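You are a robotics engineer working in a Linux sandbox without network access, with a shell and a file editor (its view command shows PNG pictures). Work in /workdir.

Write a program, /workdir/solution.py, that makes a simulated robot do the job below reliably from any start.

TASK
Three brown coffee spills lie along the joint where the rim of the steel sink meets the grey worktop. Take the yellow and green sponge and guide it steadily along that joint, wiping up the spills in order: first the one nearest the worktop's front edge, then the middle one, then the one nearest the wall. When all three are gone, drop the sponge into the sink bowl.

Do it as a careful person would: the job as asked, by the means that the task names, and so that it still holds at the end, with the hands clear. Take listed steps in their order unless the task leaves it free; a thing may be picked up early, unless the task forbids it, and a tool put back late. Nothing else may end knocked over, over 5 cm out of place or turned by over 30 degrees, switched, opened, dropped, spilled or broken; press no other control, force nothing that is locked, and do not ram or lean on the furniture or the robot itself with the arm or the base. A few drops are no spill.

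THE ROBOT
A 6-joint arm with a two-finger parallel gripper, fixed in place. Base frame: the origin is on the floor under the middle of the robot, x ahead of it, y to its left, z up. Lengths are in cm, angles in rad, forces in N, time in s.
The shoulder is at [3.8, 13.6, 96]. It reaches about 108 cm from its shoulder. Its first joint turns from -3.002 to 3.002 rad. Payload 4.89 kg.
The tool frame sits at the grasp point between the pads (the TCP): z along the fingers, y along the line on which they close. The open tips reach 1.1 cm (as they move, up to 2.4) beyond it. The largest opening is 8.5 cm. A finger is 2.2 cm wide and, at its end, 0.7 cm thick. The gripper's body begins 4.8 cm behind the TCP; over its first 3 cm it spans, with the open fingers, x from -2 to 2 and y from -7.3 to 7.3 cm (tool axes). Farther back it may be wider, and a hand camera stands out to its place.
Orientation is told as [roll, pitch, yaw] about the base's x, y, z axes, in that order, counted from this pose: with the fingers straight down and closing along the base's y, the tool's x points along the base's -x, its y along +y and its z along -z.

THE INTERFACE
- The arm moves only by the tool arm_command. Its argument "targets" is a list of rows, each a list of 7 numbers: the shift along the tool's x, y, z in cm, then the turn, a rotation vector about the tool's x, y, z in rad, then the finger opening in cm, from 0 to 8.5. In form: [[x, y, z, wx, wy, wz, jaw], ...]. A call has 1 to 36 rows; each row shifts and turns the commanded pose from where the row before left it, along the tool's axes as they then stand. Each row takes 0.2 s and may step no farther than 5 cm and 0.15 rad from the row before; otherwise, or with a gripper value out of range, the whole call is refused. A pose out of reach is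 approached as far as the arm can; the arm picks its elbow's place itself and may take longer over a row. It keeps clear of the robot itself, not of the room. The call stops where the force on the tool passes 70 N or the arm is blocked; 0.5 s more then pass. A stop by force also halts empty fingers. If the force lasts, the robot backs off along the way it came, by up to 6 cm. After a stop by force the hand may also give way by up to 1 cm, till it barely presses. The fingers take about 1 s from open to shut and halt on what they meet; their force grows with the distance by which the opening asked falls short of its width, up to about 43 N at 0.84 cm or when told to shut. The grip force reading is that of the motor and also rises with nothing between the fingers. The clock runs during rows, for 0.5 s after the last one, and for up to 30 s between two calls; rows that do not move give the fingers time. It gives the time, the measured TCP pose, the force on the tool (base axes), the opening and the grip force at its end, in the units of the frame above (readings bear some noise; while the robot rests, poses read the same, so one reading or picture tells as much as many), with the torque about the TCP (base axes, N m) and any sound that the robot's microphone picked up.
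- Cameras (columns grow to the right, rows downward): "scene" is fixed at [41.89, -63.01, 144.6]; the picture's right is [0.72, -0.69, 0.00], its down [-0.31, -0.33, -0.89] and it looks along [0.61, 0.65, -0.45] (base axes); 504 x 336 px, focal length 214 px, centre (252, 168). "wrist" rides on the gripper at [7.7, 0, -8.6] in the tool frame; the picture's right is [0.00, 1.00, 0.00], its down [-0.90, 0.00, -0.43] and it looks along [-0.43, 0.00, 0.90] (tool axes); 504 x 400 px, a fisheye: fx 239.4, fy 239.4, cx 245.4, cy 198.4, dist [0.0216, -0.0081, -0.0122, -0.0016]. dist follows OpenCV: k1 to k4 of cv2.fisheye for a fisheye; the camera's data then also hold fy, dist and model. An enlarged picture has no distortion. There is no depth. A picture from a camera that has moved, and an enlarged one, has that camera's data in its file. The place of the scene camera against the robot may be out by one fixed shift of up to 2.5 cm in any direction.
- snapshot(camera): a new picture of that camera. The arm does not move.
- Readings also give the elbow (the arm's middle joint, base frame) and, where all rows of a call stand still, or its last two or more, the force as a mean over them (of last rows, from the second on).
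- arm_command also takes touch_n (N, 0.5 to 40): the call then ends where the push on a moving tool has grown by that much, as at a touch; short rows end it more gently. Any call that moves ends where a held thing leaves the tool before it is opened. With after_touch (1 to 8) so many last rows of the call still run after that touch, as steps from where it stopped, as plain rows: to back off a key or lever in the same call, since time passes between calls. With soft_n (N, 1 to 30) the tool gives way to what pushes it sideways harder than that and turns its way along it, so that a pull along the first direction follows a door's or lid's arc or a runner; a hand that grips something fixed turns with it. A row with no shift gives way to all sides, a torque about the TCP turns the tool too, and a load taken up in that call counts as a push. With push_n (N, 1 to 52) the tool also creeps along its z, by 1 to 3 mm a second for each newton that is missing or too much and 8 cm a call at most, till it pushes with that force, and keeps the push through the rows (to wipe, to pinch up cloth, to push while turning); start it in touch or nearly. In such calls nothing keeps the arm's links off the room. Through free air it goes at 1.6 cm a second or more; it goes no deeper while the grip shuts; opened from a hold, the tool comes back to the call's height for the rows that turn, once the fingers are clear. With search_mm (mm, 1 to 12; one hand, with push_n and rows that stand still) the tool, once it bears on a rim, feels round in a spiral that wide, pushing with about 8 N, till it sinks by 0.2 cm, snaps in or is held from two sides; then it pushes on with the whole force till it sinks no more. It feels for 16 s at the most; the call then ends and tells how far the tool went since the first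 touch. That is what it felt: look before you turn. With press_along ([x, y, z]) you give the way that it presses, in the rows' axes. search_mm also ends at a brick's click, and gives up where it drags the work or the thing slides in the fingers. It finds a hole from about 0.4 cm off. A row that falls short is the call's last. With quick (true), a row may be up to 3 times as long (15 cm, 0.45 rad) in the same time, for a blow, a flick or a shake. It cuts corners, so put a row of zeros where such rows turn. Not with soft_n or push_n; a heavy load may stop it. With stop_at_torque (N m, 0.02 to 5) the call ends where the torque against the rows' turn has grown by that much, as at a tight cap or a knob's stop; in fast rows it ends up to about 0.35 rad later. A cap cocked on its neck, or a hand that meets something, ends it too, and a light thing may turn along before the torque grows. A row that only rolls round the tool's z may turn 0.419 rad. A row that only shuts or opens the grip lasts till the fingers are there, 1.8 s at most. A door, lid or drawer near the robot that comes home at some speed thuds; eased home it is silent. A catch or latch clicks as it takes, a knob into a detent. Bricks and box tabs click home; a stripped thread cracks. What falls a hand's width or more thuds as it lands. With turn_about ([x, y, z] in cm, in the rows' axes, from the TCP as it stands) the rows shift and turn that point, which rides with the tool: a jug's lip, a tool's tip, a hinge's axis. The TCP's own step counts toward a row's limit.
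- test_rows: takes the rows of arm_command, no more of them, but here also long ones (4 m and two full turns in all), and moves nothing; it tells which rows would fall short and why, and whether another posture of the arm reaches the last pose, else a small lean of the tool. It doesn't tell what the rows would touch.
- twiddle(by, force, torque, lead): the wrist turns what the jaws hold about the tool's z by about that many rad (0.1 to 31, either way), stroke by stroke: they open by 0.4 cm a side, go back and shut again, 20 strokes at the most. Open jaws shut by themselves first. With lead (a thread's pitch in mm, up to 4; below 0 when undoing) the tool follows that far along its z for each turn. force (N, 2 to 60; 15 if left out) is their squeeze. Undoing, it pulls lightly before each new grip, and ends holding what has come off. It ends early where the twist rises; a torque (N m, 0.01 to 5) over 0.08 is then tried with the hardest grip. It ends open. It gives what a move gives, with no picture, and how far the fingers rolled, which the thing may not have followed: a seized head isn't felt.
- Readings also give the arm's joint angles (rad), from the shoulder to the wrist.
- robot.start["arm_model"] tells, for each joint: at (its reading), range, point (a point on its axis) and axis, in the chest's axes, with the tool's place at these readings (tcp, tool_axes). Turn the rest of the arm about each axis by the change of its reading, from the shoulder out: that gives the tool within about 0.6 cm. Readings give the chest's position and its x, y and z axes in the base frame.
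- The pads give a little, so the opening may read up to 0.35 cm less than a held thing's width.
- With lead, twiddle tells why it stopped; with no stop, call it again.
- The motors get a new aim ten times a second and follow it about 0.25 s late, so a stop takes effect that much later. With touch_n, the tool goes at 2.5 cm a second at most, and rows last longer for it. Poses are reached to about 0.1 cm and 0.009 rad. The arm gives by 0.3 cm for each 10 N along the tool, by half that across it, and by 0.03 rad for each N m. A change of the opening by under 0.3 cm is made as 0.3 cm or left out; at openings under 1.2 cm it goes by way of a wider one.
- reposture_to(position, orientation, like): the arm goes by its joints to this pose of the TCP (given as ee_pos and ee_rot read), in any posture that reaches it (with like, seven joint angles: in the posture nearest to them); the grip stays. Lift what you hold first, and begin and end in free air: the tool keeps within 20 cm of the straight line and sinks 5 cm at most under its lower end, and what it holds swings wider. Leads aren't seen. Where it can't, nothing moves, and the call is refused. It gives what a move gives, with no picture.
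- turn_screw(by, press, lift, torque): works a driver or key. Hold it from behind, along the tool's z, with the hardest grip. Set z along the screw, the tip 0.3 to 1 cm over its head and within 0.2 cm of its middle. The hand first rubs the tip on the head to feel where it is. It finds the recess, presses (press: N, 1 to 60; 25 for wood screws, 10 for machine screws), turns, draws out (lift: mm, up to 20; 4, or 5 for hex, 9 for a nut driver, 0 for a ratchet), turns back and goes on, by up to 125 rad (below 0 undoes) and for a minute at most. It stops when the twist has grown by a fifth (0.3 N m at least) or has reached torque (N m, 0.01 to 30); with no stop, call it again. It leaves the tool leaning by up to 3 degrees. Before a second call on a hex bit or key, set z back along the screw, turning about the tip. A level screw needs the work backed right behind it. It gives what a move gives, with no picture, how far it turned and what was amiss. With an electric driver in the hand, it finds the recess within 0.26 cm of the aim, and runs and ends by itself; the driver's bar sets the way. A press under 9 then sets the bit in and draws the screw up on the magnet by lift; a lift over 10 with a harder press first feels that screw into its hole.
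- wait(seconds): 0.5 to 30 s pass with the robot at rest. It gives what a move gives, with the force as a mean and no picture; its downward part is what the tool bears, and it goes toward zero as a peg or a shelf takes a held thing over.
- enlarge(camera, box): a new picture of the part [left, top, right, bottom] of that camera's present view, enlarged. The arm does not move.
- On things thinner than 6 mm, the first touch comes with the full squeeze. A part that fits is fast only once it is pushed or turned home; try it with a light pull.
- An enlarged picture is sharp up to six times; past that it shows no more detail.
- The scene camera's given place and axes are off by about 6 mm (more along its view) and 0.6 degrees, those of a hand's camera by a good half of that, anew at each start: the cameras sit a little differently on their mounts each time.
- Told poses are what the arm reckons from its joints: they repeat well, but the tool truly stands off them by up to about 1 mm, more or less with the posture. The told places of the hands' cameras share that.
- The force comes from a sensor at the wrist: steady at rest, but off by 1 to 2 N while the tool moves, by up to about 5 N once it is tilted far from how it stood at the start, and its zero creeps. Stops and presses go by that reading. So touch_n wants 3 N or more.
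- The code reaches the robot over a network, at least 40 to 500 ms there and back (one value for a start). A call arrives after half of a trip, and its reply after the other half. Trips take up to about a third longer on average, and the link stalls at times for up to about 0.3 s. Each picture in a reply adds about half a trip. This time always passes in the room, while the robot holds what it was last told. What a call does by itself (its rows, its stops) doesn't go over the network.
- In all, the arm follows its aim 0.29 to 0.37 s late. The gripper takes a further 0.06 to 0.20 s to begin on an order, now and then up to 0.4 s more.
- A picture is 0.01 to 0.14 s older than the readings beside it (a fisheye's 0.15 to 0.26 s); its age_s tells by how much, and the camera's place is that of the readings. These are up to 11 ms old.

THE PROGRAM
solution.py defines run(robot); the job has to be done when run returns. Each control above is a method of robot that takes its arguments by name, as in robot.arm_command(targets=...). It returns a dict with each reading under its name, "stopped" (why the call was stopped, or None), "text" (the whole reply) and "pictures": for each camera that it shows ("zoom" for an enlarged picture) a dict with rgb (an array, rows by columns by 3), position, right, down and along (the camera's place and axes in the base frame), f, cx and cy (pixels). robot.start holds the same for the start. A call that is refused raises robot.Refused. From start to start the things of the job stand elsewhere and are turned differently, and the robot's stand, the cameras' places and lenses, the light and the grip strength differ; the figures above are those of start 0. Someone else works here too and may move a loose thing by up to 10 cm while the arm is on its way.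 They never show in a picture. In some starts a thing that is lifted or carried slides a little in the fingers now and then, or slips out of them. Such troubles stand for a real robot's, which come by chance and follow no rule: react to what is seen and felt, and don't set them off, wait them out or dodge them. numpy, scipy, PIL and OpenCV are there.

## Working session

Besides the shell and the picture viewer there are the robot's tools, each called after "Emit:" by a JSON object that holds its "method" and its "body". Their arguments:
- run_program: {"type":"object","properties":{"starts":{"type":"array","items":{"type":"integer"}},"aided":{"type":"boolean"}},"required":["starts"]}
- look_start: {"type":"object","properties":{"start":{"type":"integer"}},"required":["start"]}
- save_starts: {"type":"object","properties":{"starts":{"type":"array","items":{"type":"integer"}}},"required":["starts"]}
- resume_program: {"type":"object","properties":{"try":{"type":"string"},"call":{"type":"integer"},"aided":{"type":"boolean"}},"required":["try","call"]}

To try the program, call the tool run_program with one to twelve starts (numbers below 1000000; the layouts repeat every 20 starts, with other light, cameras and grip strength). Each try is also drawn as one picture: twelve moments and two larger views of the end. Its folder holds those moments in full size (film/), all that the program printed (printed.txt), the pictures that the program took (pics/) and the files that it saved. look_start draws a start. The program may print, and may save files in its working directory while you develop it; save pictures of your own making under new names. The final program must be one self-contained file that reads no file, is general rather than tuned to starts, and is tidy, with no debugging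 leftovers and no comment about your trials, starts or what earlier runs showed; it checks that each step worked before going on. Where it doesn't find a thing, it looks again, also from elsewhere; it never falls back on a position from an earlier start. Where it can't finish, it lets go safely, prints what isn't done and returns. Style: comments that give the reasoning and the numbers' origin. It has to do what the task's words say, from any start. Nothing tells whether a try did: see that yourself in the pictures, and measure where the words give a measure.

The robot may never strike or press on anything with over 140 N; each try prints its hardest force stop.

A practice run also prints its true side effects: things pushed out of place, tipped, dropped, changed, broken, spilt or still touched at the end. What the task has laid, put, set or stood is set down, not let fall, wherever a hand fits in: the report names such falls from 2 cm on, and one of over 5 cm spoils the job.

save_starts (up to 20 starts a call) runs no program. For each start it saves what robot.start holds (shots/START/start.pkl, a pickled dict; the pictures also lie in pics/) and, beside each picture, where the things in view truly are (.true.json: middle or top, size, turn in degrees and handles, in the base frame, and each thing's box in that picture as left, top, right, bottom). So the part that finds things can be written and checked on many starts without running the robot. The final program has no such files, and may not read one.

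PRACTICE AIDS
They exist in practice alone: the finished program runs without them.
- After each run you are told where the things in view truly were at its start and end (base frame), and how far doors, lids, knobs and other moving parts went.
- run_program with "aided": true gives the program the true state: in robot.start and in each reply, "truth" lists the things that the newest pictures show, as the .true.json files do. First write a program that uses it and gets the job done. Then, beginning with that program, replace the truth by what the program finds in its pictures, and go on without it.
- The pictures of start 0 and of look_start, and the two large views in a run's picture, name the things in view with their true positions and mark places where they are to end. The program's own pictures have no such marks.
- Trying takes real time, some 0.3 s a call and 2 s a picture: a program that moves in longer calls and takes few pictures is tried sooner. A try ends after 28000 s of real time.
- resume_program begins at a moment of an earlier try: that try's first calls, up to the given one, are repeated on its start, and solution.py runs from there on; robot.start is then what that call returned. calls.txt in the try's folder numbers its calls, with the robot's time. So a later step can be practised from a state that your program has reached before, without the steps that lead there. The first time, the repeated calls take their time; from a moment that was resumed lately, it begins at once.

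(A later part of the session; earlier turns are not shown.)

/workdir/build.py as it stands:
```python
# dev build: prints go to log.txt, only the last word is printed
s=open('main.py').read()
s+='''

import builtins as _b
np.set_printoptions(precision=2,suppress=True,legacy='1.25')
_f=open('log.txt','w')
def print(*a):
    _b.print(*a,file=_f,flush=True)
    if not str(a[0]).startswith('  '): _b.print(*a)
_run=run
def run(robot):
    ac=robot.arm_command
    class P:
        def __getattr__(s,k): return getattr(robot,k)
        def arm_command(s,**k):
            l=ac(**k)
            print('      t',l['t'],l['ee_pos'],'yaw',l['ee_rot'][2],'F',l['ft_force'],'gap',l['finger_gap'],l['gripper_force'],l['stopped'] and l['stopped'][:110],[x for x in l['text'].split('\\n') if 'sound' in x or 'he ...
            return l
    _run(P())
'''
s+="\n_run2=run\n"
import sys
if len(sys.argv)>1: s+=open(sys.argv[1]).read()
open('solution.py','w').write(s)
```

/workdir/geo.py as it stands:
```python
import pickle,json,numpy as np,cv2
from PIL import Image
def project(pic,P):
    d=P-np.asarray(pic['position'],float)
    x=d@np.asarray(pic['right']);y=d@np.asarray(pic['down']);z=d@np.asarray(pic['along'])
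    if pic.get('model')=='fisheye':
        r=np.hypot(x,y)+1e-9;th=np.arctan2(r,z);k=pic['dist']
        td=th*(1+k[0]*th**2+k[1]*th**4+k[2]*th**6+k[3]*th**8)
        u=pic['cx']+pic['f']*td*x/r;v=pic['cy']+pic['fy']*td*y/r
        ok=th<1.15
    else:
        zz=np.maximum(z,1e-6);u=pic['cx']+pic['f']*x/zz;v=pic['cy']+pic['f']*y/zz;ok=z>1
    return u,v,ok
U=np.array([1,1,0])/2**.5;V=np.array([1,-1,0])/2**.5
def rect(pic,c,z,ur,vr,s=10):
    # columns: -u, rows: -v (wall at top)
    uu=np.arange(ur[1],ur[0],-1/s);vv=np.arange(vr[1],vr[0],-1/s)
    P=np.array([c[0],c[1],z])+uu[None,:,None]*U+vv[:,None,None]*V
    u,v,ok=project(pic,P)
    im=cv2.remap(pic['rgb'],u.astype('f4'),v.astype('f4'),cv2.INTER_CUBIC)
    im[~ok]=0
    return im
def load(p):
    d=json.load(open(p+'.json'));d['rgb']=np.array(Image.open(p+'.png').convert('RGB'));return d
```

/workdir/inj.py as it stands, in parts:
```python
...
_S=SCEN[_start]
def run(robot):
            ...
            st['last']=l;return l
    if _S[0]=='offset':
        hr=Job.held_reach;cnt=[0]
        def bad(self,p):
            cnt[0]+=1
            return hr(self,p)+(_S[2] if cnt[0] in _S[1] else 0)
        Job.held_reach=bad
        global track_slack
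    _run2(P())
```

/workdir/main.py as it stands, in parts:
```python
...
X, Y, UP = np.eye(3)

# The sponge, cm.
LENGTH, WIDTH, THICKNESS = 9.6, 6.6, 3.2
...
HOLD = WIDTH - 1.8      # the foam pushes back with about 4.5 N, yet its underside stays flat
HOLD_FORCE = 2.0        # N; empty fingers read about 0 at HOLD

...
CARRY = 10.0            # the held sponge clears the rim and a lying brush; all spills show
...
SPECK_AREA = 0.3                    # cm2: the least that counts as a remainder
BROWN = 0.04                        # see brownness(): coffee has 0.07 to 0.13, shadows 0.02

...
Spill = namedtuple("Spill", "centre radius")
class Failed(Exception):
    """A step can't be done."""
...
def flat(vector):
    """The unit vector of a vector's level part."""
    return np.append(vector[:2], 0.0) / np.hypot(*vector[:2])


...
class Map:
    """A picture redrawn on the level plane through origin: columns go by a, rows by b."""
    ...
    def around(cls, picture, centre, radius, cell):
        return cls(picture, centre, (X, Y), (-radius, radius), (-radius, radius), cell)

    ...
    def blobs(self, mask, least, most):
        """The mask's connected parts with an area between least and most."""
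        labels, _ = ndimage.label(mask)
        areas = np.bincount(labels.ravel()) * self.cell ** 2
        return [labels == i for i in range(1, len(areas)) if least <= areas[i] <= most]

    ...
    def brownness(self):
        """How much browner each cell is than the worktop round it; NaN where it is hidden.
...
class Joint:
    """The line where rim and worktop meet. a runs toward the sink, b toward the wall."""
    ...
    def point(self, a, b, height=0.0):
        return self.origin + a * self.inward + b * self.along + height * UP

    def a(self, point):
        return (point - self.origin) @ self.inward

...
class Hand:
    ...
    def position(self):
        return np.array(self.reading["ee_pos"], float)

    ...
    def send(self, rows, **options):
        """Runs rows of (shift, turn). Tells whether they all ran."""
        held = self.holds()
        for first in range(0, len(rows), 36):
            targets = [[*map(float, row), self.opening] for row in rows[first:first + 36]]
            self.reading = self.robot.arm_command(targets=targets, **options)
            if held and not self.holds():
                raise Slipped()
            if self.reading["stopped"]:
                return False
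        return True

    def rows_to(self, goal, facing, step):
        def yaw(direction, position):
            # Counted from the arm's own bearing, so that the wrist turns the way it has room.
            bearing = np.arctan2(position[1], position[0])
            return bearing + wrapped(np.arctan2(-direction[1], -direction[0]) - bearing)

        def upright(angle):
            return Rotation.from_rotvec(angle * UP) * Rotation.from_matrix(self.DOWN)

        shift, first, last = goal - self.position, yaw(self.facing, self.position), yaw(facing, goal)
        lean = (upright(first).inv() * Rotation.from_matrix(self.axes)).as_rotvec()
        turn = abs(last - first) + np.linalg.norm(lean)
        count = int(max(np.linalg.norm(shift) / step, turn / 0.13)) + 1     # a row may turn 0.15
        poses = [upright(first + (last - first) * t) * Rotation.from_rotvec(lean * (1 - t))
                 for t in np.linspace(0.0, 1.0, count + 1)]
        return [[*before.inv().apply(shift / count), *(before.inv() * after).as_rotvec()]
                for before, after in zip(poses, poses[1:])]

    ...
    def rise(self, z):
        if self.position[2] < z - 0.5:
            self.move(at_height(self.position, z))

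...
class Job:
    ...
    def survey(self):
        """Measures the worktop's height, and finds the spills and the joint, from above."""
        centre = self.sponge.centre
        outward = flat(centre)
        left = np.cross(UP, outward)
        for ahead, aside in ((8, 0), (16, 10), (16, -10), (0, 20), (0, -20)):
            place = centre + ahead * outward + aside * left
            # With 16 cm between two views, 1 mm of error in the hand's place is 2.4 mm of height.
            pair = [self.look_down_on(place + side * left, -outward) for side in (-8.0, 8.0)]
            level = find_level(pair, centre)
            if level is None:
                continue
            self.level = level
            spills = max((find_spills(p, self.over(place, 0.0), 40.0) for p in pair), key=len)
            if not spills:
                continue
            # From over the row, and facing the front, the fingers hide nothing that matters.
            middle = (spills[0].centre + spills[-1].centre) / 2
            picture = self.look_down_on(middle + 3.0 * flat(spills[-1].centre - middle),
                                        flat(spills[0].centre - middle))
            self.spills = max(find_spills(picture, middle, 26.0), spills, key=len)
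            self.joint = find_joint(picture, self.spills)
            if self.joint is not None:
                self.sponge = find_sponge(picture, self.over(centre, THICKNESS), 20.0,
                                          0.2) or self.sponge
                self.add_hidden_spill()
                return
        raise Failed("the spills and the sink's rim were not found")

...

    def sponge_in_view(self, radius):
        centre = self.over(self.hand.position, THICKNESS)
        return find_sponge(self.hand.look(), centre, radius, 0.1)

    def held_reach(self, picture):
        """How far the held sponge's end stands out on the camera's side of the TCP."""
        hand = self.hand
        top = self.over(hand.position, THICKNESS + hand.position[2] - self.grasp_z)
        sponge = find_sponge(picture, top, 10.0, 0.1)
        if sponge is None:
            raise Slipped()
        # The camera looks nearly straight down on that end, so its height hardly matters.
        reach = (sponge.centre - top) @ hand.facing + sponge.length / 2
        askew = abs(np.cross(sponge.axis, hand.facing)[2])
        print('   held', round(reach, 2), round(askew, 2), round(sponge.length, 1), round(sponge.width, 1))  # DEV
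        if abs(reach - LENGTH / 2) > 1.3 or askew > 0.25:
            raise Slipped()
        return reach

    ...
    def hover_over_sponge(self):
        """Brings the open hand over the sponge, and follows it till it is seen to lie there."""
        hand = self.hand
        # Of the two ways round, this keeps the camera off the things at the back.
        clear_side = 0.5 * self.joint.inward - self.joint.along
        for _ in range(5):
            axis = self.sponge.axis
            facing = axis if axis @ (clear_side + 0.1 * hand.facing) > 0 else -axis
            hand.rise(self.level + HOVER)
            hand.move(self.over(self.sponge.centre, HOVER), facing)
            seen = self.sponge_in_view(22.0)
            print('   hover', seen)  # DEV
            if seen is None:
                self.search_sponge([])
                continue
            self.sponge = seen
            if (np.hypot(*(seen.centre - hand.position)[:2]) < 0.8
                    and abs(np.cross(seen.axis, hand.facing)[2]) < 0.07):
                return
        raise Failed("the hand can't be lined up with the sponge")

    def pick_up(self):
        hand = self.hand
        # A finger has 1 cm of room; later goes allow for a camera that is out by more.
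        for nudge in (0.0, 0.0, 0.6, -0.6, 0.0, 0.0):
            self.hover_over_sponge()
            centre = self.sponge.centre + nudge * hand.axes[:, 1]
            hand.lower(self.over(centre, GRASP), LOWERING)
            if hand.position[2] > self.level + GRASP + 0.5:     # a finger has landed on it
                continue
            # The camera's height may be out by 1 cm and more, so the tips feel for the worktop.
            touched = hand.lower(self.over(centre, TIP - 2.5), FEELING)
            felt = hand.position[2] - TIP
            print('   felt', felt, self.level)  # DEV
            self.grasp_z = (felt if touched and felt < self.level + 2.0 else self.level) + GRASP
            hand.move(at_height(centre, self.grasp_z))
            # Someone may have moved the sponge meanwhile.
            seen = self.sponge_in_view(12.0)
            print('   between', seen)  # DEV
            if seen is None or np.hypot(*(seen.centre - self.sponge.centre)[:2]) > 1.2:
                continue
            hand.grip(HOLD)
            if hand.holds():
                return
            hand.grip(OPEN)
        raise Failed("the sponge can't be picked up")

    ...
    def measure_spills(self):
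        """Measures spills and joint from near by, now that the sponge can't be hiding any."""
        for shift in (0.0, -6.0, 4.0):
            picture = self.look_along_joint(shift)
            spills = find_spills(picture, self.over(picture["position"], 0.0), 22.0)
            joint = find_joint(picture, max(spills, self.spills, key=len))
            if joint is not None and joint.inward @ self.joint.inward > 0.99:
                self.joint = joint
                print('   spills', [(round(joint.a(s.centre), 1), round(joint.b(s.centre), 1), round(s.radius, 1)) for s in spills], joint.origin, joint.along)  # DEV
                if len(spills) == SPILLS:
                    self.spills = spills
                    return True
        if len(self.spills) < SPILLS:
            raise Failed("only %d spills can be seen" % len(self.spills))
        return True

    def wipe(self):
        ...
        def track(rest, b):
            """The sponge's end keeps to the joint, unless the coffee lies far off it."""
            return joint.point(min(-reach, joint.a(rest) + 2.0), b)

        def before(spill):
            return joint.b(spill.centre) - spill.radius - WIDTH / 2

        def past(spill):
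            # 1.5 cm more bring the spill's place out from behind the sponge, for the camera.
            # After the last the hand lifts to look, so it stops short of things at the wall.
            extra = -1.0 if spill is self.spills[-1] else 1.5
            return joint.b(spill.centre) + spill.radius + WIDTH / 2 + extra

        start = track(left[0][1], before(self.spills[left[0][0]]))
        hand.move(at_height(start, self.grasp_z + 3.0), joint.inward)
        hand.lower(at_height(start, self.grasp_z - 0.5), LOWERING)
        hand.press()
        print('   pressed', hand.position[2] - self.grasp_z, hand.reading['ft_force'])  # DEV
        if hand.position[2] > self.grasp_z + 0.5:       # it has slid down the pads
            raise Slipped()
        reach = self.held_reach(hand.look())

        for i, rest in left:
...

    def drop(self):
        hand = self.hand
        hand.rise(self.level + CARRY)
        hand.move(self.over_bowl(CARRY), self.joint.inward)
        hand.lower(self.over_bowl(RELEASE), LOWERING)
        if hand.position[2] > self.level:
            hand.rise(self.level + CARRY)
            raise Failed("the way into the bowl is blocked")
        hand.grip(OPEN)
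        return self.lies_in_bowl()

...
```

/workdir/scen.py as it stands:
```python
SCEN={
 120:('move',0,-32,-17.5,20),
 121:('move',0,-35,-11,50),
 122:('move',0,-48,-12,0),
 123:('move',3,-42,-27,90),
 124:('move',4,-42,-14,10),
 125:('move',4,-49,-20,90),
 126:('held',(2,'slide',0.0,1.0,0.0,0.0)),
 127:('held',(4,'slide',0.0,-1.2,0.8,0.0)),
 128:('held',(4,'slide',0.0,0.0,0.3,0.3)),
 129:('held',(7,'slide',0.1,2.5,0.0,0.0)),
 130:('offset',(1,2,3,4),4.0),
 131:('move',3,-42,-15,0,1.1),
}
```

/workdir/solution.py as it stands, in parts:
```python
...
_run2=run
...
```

View /tmp/m.png

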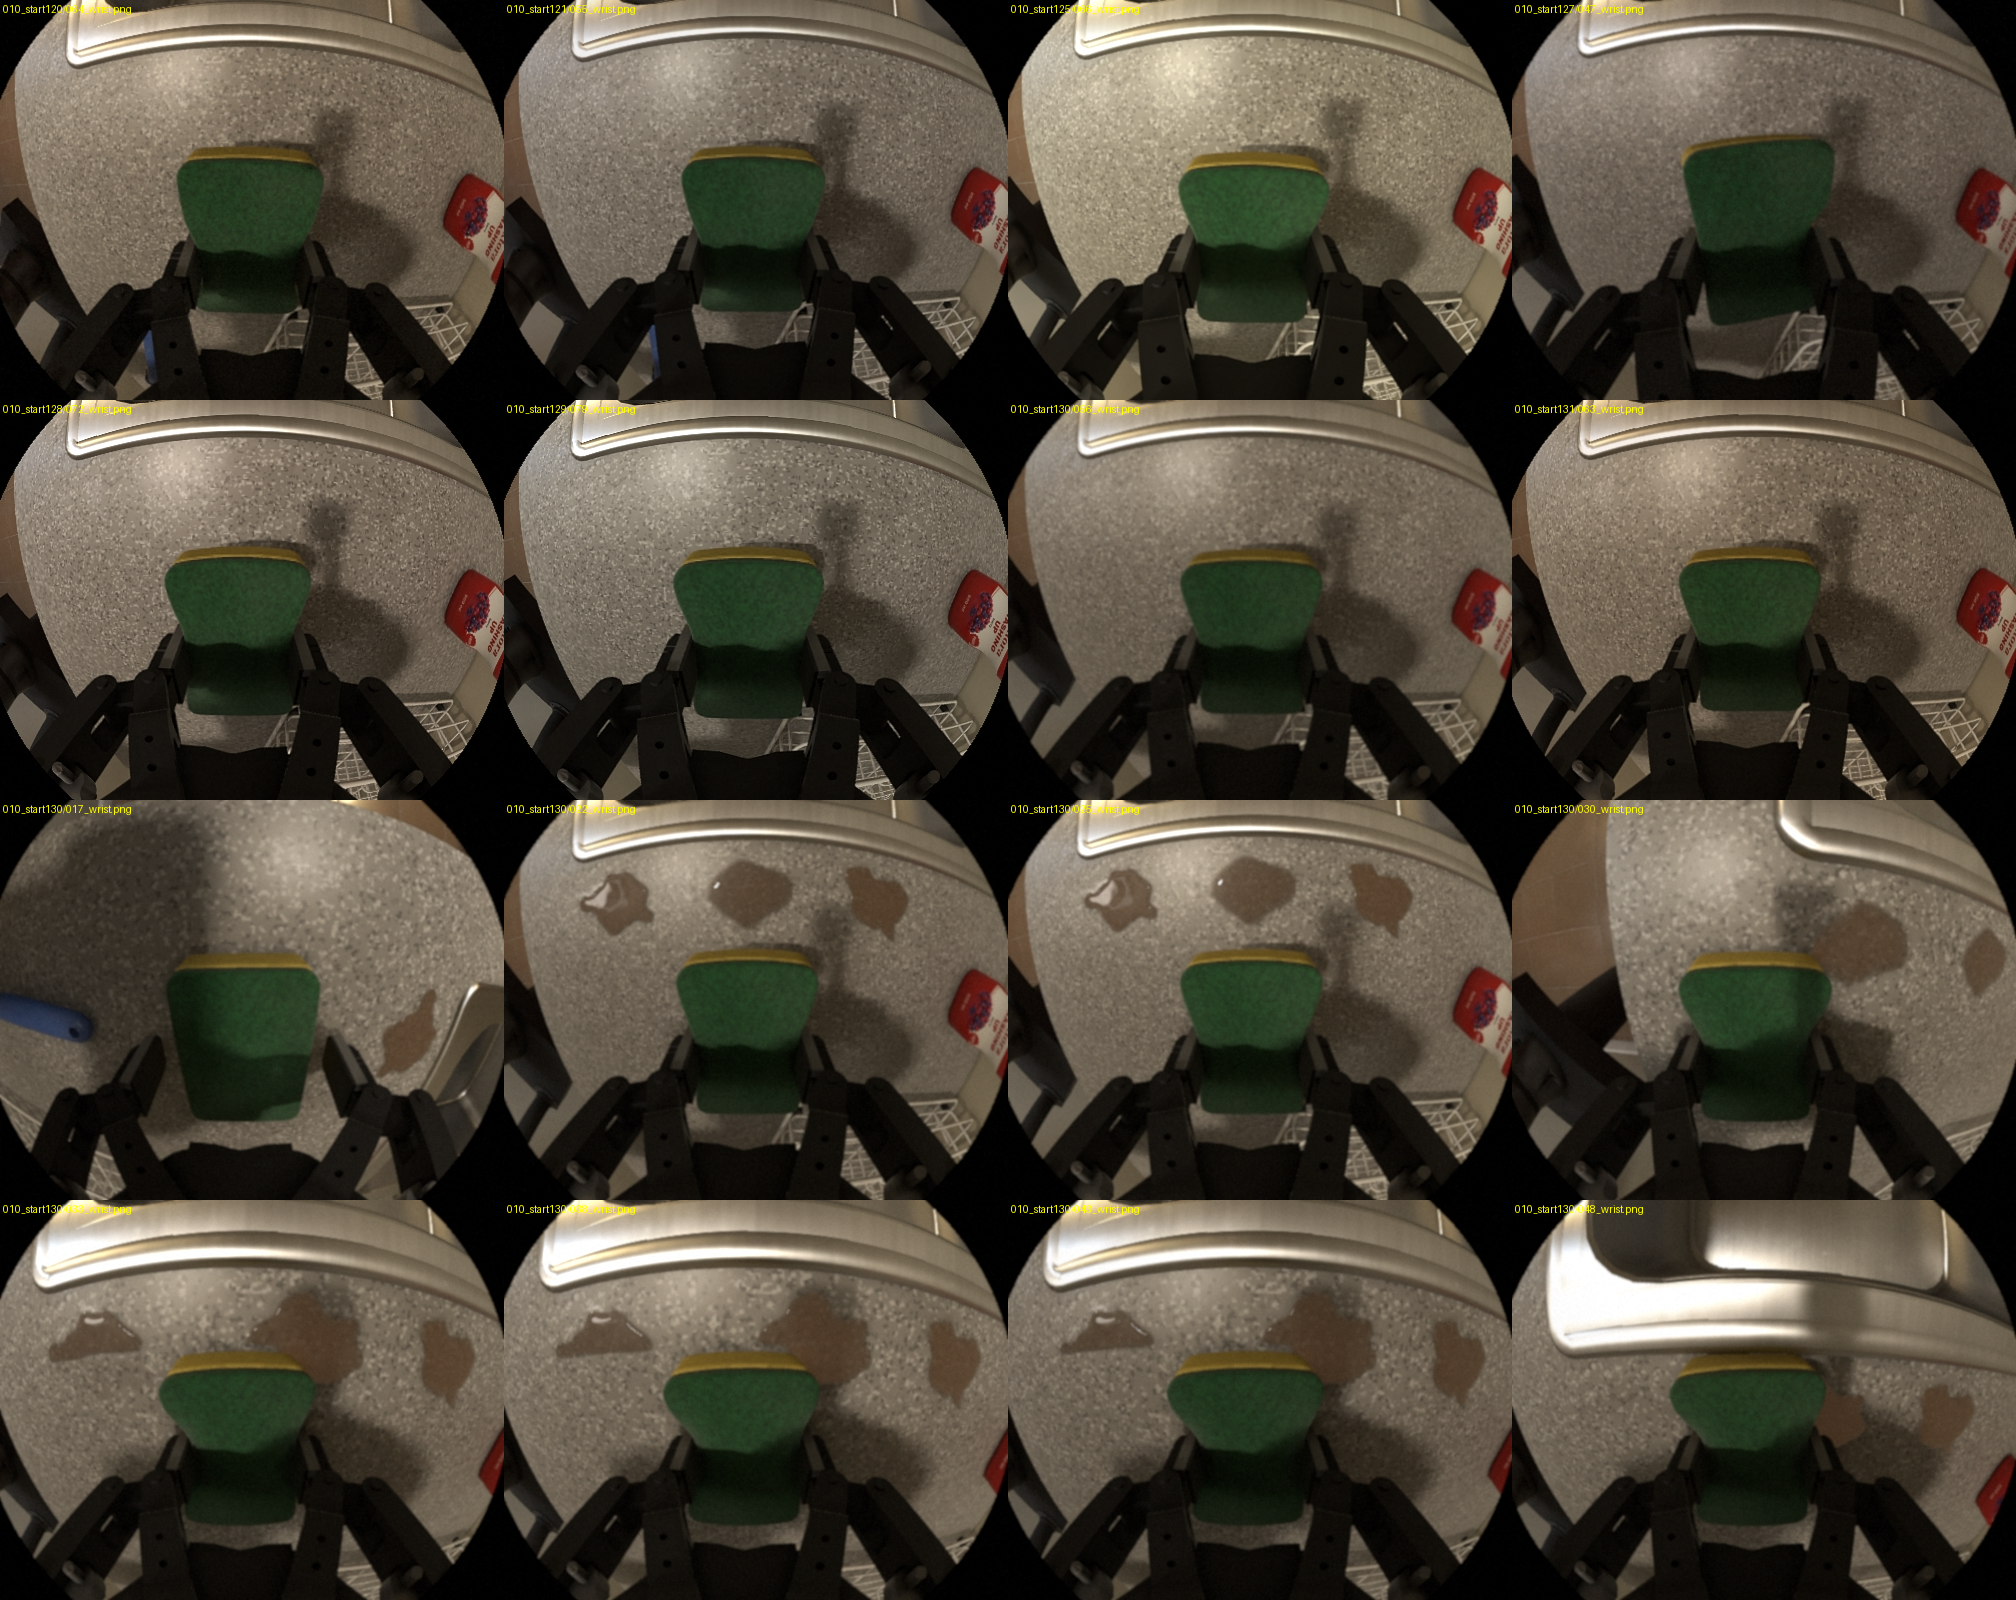

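```bash
cd /workdir && cat > t2.py <<'E'
import glob,re,sys,numpy as np,main as M
from geo import load,U,V
from scipy import ndimage
rows=[]
for d in sorted(sum((glob.glob(p) for p in sys.argv[1:]),[])):
    log=open(d+'/log.txt').read()
    m=re.findall(r'spills (\[.*?\]) \[(.*?)\] \[(.*?)\]',log)
    if not m or 'INJECT' in log or 'offset' in log: continue
    sp,o,al=m[-1];sp=eval(sp);o=np.array(o.split(),float);al=M.flat(np.array(al.split(),float))
    J=M.Joint(o,np.cross(M.UP,al),al);S=[M.Spill(J.point(a,b),r) for a,b,r in sp]
    p=sorted(glob.glob(d+'/pics/*_wrist.png'))
    def peak(f,s):
        v=M.Map.around(load(f[:-4]),s.centre,12.0,0.15);br=v.brownness()
        pl=(np.linalg.norm(v.points-s.centre,axis=2)<s.radius+0.7)&(J.a(v.points)<-0.6)
        t=0.0
        for t in np.arange(0.15,0,-0.002):
            if v.blobs(pl&(br>t),M.SPECK_AREA,np.inf): break
        core=np.linalg.norm(v.points-s.centre,axis=2)<1.8
        return t,np.isnan(br[pl]).mean(),np.nanmedian(br[core])
    fin=[peak(p[-2],s) for s in S];mid=[peak(p[-4],S[0]),peak(p[-3],S[1])];pre=[peak(p[-6],s) for s in S]
    print(d[5:].ljust(18),'final',np.round([x[0] for x in fin],3),'hid %.2f'%max(x[1] for x in fin),'mid',np.round([x[0] for x in mid],3),'hid %.2f'%max(x[1] for x in mid),'spill',np.round([x[2] for x in pre],3))
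E
python t2.py 'runs/006_*' 'runs/007_*'; echo; grep -h -B1 'The sponge slipped' runs/009_*/log.txt | grep -o 'gap [0-9.]* [-0-9.]*'; echo; grep -h 'gap [45]\.' runs/006_*/log.txt runs/007_*/log.txt | grep -o 'gap [0-9.]* [-0-9.]*' | awk '{print $3}' | sort -n | head -5; grep -A8 'INJECT' runs/010_start127/log.txt | cut -c1-110
```

```text
006_start38        final [0.002 0.01  0.006] hid 0.00 mid [0.018 0.018] hid 0.05 spill [0.059 0.079 0.095]
006_start39        final [0.002 0.012 0.008] hid 0.00 mid [0.018 0.016] hid 0.07 spill [0.058 0.076 0.094]
006_start40        final [0.002 0.01  0.006] hid 0.00 mid [0.016 0.014] hid 0.10 spill [0.074 0.075 0.096]
006_start41        final [0.004 0.006 0.008] hid 0.00 mid [0.016 0.016] hid 0.14 spill [0.055 0.074 0.092]
006_start42        final [0.006 0.008 0.008] hid 0.00 mid [0.018 0.018] hid 0.09 spill [0.053 0.074 0.092]
006_start43        final [0.004 0.01  0.008] hid 0.00 mid [0.018 0.018] hid 0.04 spill [0.053 0.072 0.094]
006_start44        final [0.002 0.008 0.006] hid 0.00 mid [0.016 0.016] hid 0.12 spill [0.054 0.073 0.092]
006_start45        final [0.008 0.008 0.008] hid 0.00 mid [0.018 0.016] hid 0.06 spill [0.057 0.076 0.092]
006_start46        final [0.004 0.006 0.008] hid 0.00 mid [0.016 0.016] hid 0.17 spill [0.074 0.073 0.095]
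006_start47        final [0.004 0.008 0.004] hid 0.00 mid [0.02  0.016] hid 0.10 spill [0.057 0.074 0.091]
006_start48        final [0.002 0.006 0.006] hid 0.00 mid [0.016 0.016] hid 0.11 spill [0.056 0.077 0.096]
006_start49        final [0.006 0.01  0.01 ] hid 0.00 mid [0.02  0.018] hid 0.05 spill [0.071 0.072 0.093]
007_start1003      final [0.002 0.008 0.006] hid 0.00 mid [0.018 0.014] hid 0.12 spill [0.057 0.076 0.095]
007_start120455    final [0.004 0.008 0.006] hid 0.00 mid [0.016 0.016] hid 0.08 spill [0.07  0.074 0.094]
007_start15029     final [0.006 0.008 0.008] hid 0.00 mid [0.018 0.014] hid 0.06 spill [0.069 0.074 0.092]
007_start250001    final [0.002 0.012 0.008] hid 0.00 mid [0.018 0.018] hid 0.10 spill [0.057 0.077 0.096]
007_start2517      final [0.004 0.006 0.008] hid 0.00 mid [0.022 0.018] hid 0.11 spill [0.073 0.092 0.099]
007_start33334     final [0.006 0.014 0.018] hid 0.00 mid [0.02  0.016] hid 0.03 spill [0.06  0.076 0.098]
007_start377786    final [0.004 0.006 0.008] hid 0.00 mid [0.016 0.016] hid 0.09 spill [0.06  0.075 0.098]
007_start512347    final [0.002 0.008 0.006] hid 0.00 mid [0.016 0.014] hid 0.09 spill [0.056 0.075 0.095]
007_start64012     final [0.004 0.008 0.006] hid 0.00 mid [0.02  0.016] hid 0.04 spill [0.059 0.079 0.097]
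007_start7308      final [0.004 0.012 0.008] hid 0.00 mid [0.024 0.02 ] hid 0.02 spill [0.063 0.084 0.101]
007_start800018    final [0.004 0.006 0.006] hid 0.00 mid [0.016 0.014] hid 0.06 spill [0.07  0.073 0.094]
007_start999990    final [0.006 0.008 0.006] hid 0.00 mid [0.016 0.014] hid 0.03 spill [0.057 0.079 0.097]

gap 4.84 0.1
gap 4.83 0.0
gap 4.83 0.1
gap 4.84 0.1
gap 4.83 0.0
gap 4.84 0.1
gap 4.81 0.0
gap 4.84 0.1
gap 4.79 0.0
gap 4.83 0.1

3.4
3.4
3.6
3.6
3.7
INJECT slide at [-38.2  -6.5  11.3]
   regrip 3.3
   fell out
      t 46.1 [47.27, -11.05, 94.1] yaw -2.356 F [3.9, -6.5, 11.4] gap 5.04 6.7 None []
      t 47.7 [47.9, -9.86, 96.79] yaw -2.356 F [-0.2, 0.1, -0.3] gap 4.93 2.6 None []
      t 49.5 [47.94, -9.93, 95.17] yaw -2.356 F [-0.4, 0.4, 1.8] gap 4.96 4.5 stopped in row 6: the force on t
      t 52.2 [47.94, -9.91, 94.75] yaw -2.356 F [-0.7, 1.0, 4.1] gap 4.96 5.0 None []
   pressed 0.4200000000000017 [-0.7, 1.0, 4.1]
      true sponge [-31.  -23.5   1.8] top 94.7
```

```bash
cd /workdir && python - <<'E'
s=open('main.py').read()
def rep(a,b):
    global s
    assert s.count(a)==1,(a,s.count(a))
    s=s.replace(a,b)
rep("HOLD_FORCE = 2.0        # N; empty fingers read about 0 at HOLD","HOLD_FORCE = 1.0        # N; empty fingers read about 0 at HOLD, a shallow grip about 2")
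rep("coffee has 0.07 to 0.13, shadows 0.02","coffee has 0.05 to 0.10, shadows 0.02")
rep("# The sponge, cm.","# The sponge's outer size, cm.")
rep('''        centre = self.sponge.centre
        outward = flat(centre)
        left = np.cross(UP, outward)
''','''        centre = self.sponge.centre
        outward = flat(centre)
        left = np.cross(UP, outward)
        # The sink is likeliest just beyond the sponge; the other places widen the search.
''')
rep('''        for shift in (0.0, -6.0, 4.0):
''','''        # A lamp's glare on a spill moves off it as the camera shifts.
        for shift in (0.0, -6.0, 4.0):
''')
rep('''        if abs(reach - LENGTH / 2) > 1.3 or askew > 0.25:
''','''        # Held farther off its middle, or more askew, it would no longer lie flat on the track.
        if abs(reach - LENGTH / 2) > 1.3 or askew > 0.25:
''')
rep('''            self.sponge = seen
            if (np.hypot''','''            self.sponge = seen
            # Near enough to be measured well; the way down takes out the rest of the shift.
            if (np.hypot''')
rep('''            self.grasp_z = (felt if''','''            # A touch 2 cm too high was on something else.
            self.grasp_z = (felt if''')
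rep('''        start = track(left[0][1], before(self.spills[left[0][0]]))
''','''        first, rest = left[0]
        start = track(rest, before(self.spills[first]))
''')
rep('''            else:
                return False
        return False

    # -- the bowl''','''            else:
                return False
        return False        # only the next look, from above, can tell that all is clean

    # -- the bowl''')
rep('''    def drop(self):
''','''    def drop(self):
        """Lets go of the sponge inside the bowl. Tells whether it is then seen to lie there."""
''')
rep('''    def sponge_in_view(self, radius):
''','''    def sponge_in_view(self, radius):
        """The lying sponge within radius of the hand, from a new picture, or None."""
''')
rep('''    def pick_up(self):
''','''    def pick_up(self):
        """Takes the sponge across its width, by its upper part."""
''')
rep('''    def rows_to(self, goal, facing, step):
''','''    def rows_to(self, goal, facing, step):
        """Even rows along a straight line, which also take out any lean of the hand."""
''')
open('main.py','w').write(s)
E
grep -v '# DEV' main.py > solution.py && python -m pyflakes solution.py 2>&1 | head; awk 'length>100' solution.py; grep -n 'print\|open(' solution.py; wc -l solution.py; sed -n '375,700p' solution.py
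```

```text
python3.13: No module named pyflakes
        shift, first, last = goal - self.position, yaw(self.facing, self.position), yaw(facing, goal)
547:                print("The sponge slipped.")
679:        print("Stopping:", trouble)
683:            print("The hand is not clear:", trouble)
685:        print("Done: the three spills are wiped up and the sponge lies in the bowl.")
687:        print("Not done: the spills are wiped up, but the sponge is not in the bowl.")
689:        print("Not done: spills are left, and the sponge has not been dropped in the bowl.")
689 solution.py


# ---------------------------------------------------------------- the job

class Job:
    def __init__(self, robot):
        self.hand = Hand(robot)
        self.level = USUAL_LEVEL    # the worktop's height as the wrist camera sees it
        self.joint = None
        self.spills = []
        self.sponge = None          # the sponge as last seen lying
        self.grasp_z = None         # the TCP's height when it was taken
        self.passed = 0             # how many of the spills the sponge has been led over
        self.wiped = False
        self.dropped = False

    def over(self, point, height):
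        return at_height(point, self.level + height)

    def look_down_on(self, point, facing):
        """A picture from SURVEY height. The camera leans, so its middle is 9 cm past the TCP."""
        self.hand.rise(self.level + SURVEY)
        self.hand.move(self.over(point + 3.0 * facing, SURVEY), facing)
        return self.hand.look()

    # -- finding things

    def search_sponge(self, pictures):
        """Looks through the pictures, then from above all over the space before the robot."""
        def views():
            yield from pictures
            self.hand.rise(self.level + SURVEY)
            yield self.hand.look()
            yield self.hand.look("scene")
            for bearing in (0.0, -0.45, -0.9, 0.45):
                outward = turned(X, bearing)
                yield self.look_down_on(55.0 * outward, -outward)

        for picture in views():
            # The square in which the downward hand can reach the worktop.
            self.sponge = find_sponge(picture, self.over(45.0 * X, THICKNESS), 55.0, 0.25)
            if self.sponge is not None:
                return
        raise Failed("the sponge is nowhere to be seen")

    def survey(self):
        """Measures the worktop's height, and finds the spills and the joint, from above."""
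        centre = self.sponge.centre
        outward = flat(centre)
        left = np.cross(UP, outward)
        # The sink is likeliest just beyond the sponge; the other places widen the search.
        for ahead, aside in ((8, 0), (16, 10), (16, -10), (0, 20), (0, -20)):
            place = centre + ahead * outward + aside * left
            # With 16 cm between two views, 1 mm of error in the hand's place is 2.4 mm of height.
            pair = [self.look_down_on(place + side * left, -outward) for side in (-8.0, 8.0)]
            level = find_level(pair, centre)
            if level is None:
                continue
            self.level = level
            spills = max((find_spills(p, self.over(place, 0.0), 40.0) for p in pair), key=len)
            if not spills:
                continue
            # From over the row, and facing the front, the fingers hide nothing that matters.
            middle = (spills[0].centre + spills[-1].centre) / 2
            picture = self.look_down_on(middle + 3.0 * flat(spills[-1].centre - middle),
                                        flat(spills[0].centre - middle))
            self.spills = max(find_spills(picture, middle, 26.0), spills, key=len)
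            self.joint = find_joint(picture, self.spills)
            if self.joint is not None:
                self.sponge = find_sponge(picture, self.over(centre, THICKNESS), 20.0,
                                          0.2) or self.sponge
                self.add_hidden_spill()
                return
        raise Failed("the spills and the sink's rim were not found")

    def add_hidden_spill(self):
        """A sponge that lies on the row hides a spill, and may soak it up as it is gripped."""
        joint, centre = self.joint, self.sponge.centre
        row = joint.a(self.spills[0].centre)
        if len(self.spills) < SPILLS and abs(joint.a(centre) - row) < LENGTH:
            self.spills.append(Spill(joint.point(row, joint.b(centre)), LENGTH / 2))
            self.spills.sort(key=lambda spill: joint.b(spill.centre))

    def sponge_in_view(self, radius):
        """The lying sponge within radius of the hand, from a new picture, or None."""
        centre = self.over(self.hand.position, THICKNESS)
        return find_sponge(self.hand.look(), centre, radius, 0.1)

    def held_reach(self, picture):
        """How far the held sponge's end stands out on the camera's side of the TCP."""
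        hand = self.hand
        top = self.over(hand.position, THICKNESS + hand.position[2] - self.grasp_z)
        sponge = find_sponge(picture, top, 10.0, 0.1)
        if sponge is None:
            raise Slipped()
        # The camera looks nearly straight down on that end, so its height hardly matters.
        reach = (sponge.centre - top) @ hand.facing + sponge.length / 2
        askew = abs(np.cross(sponge.axis, hand.facing)[2])
        # Held farther off its middle, or more askew, it would no longer lie flat on the track.
        if abs(reach - LENGTH / 2) > 1.3 or askew > 0.25:
            raise Slipped()
        return reach

    # -- taking the sponge

    def hover_over_sponge(self):
        """Brings the open hand over the sponge, and follows it till it is seen to lie there."""
        hand = self.hand
        # Of the two ways round, this keeps the camera off the things at the back.
        clear_side = 0.5 * self.joint.inward - self.joint.along
        for _ in range(5):
            axis = self.sponge.axis
            facing = axis if axis @ (clear_side + 0.1 * hand.facing) > 0 else -axis
            hand.rise(self.level + HOVER)
            hand.move(self.over(self.sponge.centre, HOVER), facing)
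            seen = self.sponge_in_view(22.0)
            if seen is None:
                self.search_sponge([])
                continue
            self.sponge = seen
            # Near enough to be measured well; the way down takes out the rest of the shift.
            if (np.hypot(*(seen.centre - hand.position)[:2]) < 0.8
                    and abs(np.cross(seen.axis, hand.facing)[2]) < 0.07):
                return
        raise Failed("the hand can't be lined up with the sponge")

    def pick_up(self):
        """Takes the sponge across its width, by its upper part."""
        hand = self.hand
        # A finger has 1 cm of room; later goes allow for a camera that is out by more.
        for nudge in (0.0, 0.0, 0.6, -0.6, 0.0, 0.0):
            self.hover_over_sponge()
            centre = self.sponge.centre + nudge * hand.axes[:, 1]
            hand.lower(self.over(centre, GRASP), LOWERING)
            if hand.position[2] > self.level + GRASP + 0.5:     # a finger has landed on it
                continue
            # The camera's height may be out by 1 cm and more, so the tips feel for the worktop.
            touched = hand.lower(self.over(centre, TIP - 2.5), FEELING)
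            felt = hand.position[2] - TIP
            # A touch 2 cm too high was on something else.
            self.grasp_z = (felt if touched and felt < self.level + 2.0 else self.level) + GRASP
            hand.move(at_height(centre, self.grasp_z))
            # Someone may have moved the sponge meanwhile.
            seen = self.sponge_in_view(12.0)
            if seen is None or np.hypot(*(seen.centre - self.sponge.centre)[:2]) > 1.2:
                continue
            hand.grip(HOLD)
            if hand.holds():
                return
            hand.grip(OPEN)
        raise Failed("the sponge can't be picked up")

    def set_down(self):
        """Lets go of the sponge on what is under it, if it is still held, and lifts the hand."""
        hand = self.hand
        try:
            if hand.holds():
                hand.lower(at_height(hand.position, min(self.grasp_z, hand.position[2])), LOWERING)
        except Slipped:
            pass
        hand.grip(OPEN)
        hand.rise(self.level + HOVER)

    def with_sponge(self, step):
        """Repeats step till it tells that it is done, taking the sponge anew after each slip."""
        for _ in range(8):
            try:
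                if not self.hand.holds():
                    self.pick_up()
                if step():
                    return
            except Slipped:
                print("The sponge slipped.")
                self.set_down()
                self.sponge = self.sponge_in_view(22.0) or self.sponge
                if self.wiped and self.lies_in_bowl():
                    return
        raise Failed("it still isn't done after several goes")

    # -- wiping

    def look_along_joint(self, shift=0.0):
        """A picture of all the spills, with the camera over their row and the sponge behind it."""
        middle = (self.spills[0].centre + self.spills[-1].centre) / 2
        place = middle - CAMERA_OUT * self.joint.inward + shift * self.joint.along
        self.hand.rise(self.level + CARRY)
        self.hand.move(self.over(place, CARRY), self.joint.inward)
        return self.hand.look()

    def measure_spills(self):
        """Measures spills and joint from near by, now that the sponge can't be hiding any."""
        # A lamp's glare on a spill moves off it as the camera shifts.
        for shift in (0.0, -6.0, 4.0):
            picture = self.look_along_joint(shift)
            spills = find_spills(picture, self.over(picture["position"], 0.0), 22.0)
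            joint = find_joint(picture, max(spills, self.spills, key=len))
            if joint is not None and joint.inward @ self.joint.inward > 0.99:
                self.joint = joint
                if len(spills) == SPILLS:
                    self.spills = spills
                    return True
        if len(self.spills) < SPILLS:
            raise Failed("only %d spills can be seen" % len(self.spills))
        return True

    def wipe(self):
        """One pass from front to back over what is left. Tells whether nothing was left."""
        hand, joint = self.hand, self.joint
        picture = self.look_along_joint()
        rests = [remainder(picture, spill, joint) for spill in self.spills[:self.passed]]
        rests += [spill.centre for spill in self.spills[self.passed:]]
        left = [(i, rest) for i, rest in enumerate(rests) if rest is not None]
        if not left:
            return True
        reach = self.held_reach(picture)

        def track(rest, b):
            """The sponge's end keeps to the joint, unless the coffee lies far off it."""
            return joint.point(min(-reach, joint.a(rest) + 2.0), b)

        def before(spill):
            return joint.b(spill.centre) - spill.radius - WIDTH / 2

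        def past(spill):
            # 1.5 cm more bring the spill's place out from behind the sponge, for the camera.
            # After the last the hand lifts to look, so it stops short of things at the wall.
            extra = -1.0 if spill is self.spills[-1] else 1.5
            return joint.b(spill.centre) + spill.radius + WIDTH / 2 + extra

        first, rest = left[0]
        start = track(rest, before(self.spills[first]))
        hand.move(at_height(start, self.grasp_z + 3.0), joint.inward)
        hand.lower(at_height(start, self.grasp_z - 0.5), LOWERING)
        hand.press()
        if hand.position[2] > self.grasp_z + 0.5:       # it has slid down the pads
            raise Slipped()
        reach = self.held_reach(hand.look())

        for i, rest in left:
            spill = self.spills[i]
            for _ in range(4):
                if not hand.stroke(track(rest, past(spill))):
                    return False
                self.passed = max(self.passed, i + 1)
                if spill is self.spills[-1]:
                    break
                # To keep the order, each spill has to be gone before the next is finished.
                picture = hand.look()
                reach = self.held_reach(picture)
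                rest = remainder(picture, spill, joint)
                if rest is None:
                    break
                hand.stroke(track(rest, before(spill)))
            else:
                return False
        return False        # only the next look, from above, can tell that all is clean

    # -- the bowl

    def over_bowl(self, height):
        # 4 cm of rim and 12 cm for the open hand, from the near and from the front edge. This
        # corner of the bowl is the easiest to reach and the farthest from the tap.
        return self.joint.point(16.0, 16.0, height)

    def lies_in_bowl(self):
        """Seen from over the bowl, it shows inside the rim and too small to be at its height."""
        self.hand.rise(self.level + HOVER)
        self.hand.move(self.over_bowl(HOVER), self.joint.inward)
        seen = self.sponge_in_view(30.0)
        if seen is None:
            return False
        self.sponge = seen
        return (min(self.joint.a(seen.centre), self.joint.b(seen.centre)) > 6.0
                and seen.length < 0.85 * LENGTH)

    def drop(self):
        """Lets go of the sponge inside the bowl. Tells whether it is then seen to lie there."""
        hand = self.hand
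        hand.rise(self.level + CARRY)
        hand.move(self.over_bowl(CARRY), self.joint.inward)
        hand.lower(self.over_bowl(RELEASE), LOWERING)
        if hand.position[2] > self.level:
            hand.rise(self.level + CARRY)
            raise Failed("the way into the bowl is blocked")
        hand.grip(OPEN)
        return self.lies_in_bowl()

    def do(self, pictures):
        self.search_sponge(pictures)
        self.survey()
        self.with_sponge(self.measure_spills)
        self.with_sponge(self.wipe)
        self.wiped = True
        self.with_sponge(self.drop)
        self.dropped = True
        # Out of the tap's way, toward the sink's front corner.
        self.hand.move(self.joint.point(0.0, 5.0, SURVEY))


def run(robot):
    job = Job(robot)
    try:
        job.do(robot.start["pictures"].values())
    except (Failed, robot.Refused) as trouble:
        print("Stopping:", trouble)
        try:
            job.set_down()
        except (Failed, robot.Refused) as trouble:
            print("The hand is not clear:", trouble)
    if job.dropped:
        print("Done: the three spills are wiped up and the sponge lies in the bowl.")
    elif job.wiped:
        print("Not done: the spills are wiped up, but the sponge is not in the bowl.")
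    else:
        print("Not done: spills are left, and the sponge has not been dropped in the bowl.")
```

```bash
cd /workdir && python - <<'E'
s=open('main.py').read()
def rep(a,b):
    global s
    assert s.count(a)==1,(a,s.count(a))
    s=s.replace(a,b)
rep('''        if hand.position[2] > self.level:
            hand.rise(self.level + CARRY)
            raise Failed("the way into the bowl is blocked")
''','''        if hand.position[2] > self.level:       # stopped above the rim
            return False
''')
rep('''        shift, first, last = goal - self.position, yaw(self.facing, self.position), yaw(facing, goal)
''','''        shift = goal - self.position
        first, last = yaw(self.facing, self.position), yaw(facing, goal)
''')
open('main.py','w').write(s)
s=open('inj.py').read()
rep("    _run2(P())","""    if _S[0]=='blind':
        g=globals();f=g[_S[1]];cnt=[0]
        def bad(*a):
            cnt[0]+=1
            return _S[3] if cnt[0] in _S[2] else f(*a)
        g[_S[1]]=bad
    _run2(P())""")
open('inj.py','w').write(s)
E
cat > scen.py <<'E'
SCEN={
 140:('blind','find_sponge',range(1,5),None),
 141:('blind','find_sponge',range(1,7),None),
 142:('blind','find_sponge',range(1,999),None),
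 143:('blind','find_level',(1,),None),
 144:('blind','find_level',(1,2),None),
 145:('blind','find_spills',range(1,7),[]),
 146:('blind','find_joint',range(1,999),None),
 147:('blind','find_sponge',(3,4),None),
 148:('blind','find_joint',(2,3,4),None),
 149:('held',(4,'slide',0.0,0.0,0.9,0.0)),
 150:('move',3,-42,-15,0,1.4),
 151:('held',(1,'fall',0.7),(6,'fall',0.3),(20,'fall',0.2)),
}
E
python build.py inj.py
```

```text
(no output)
```

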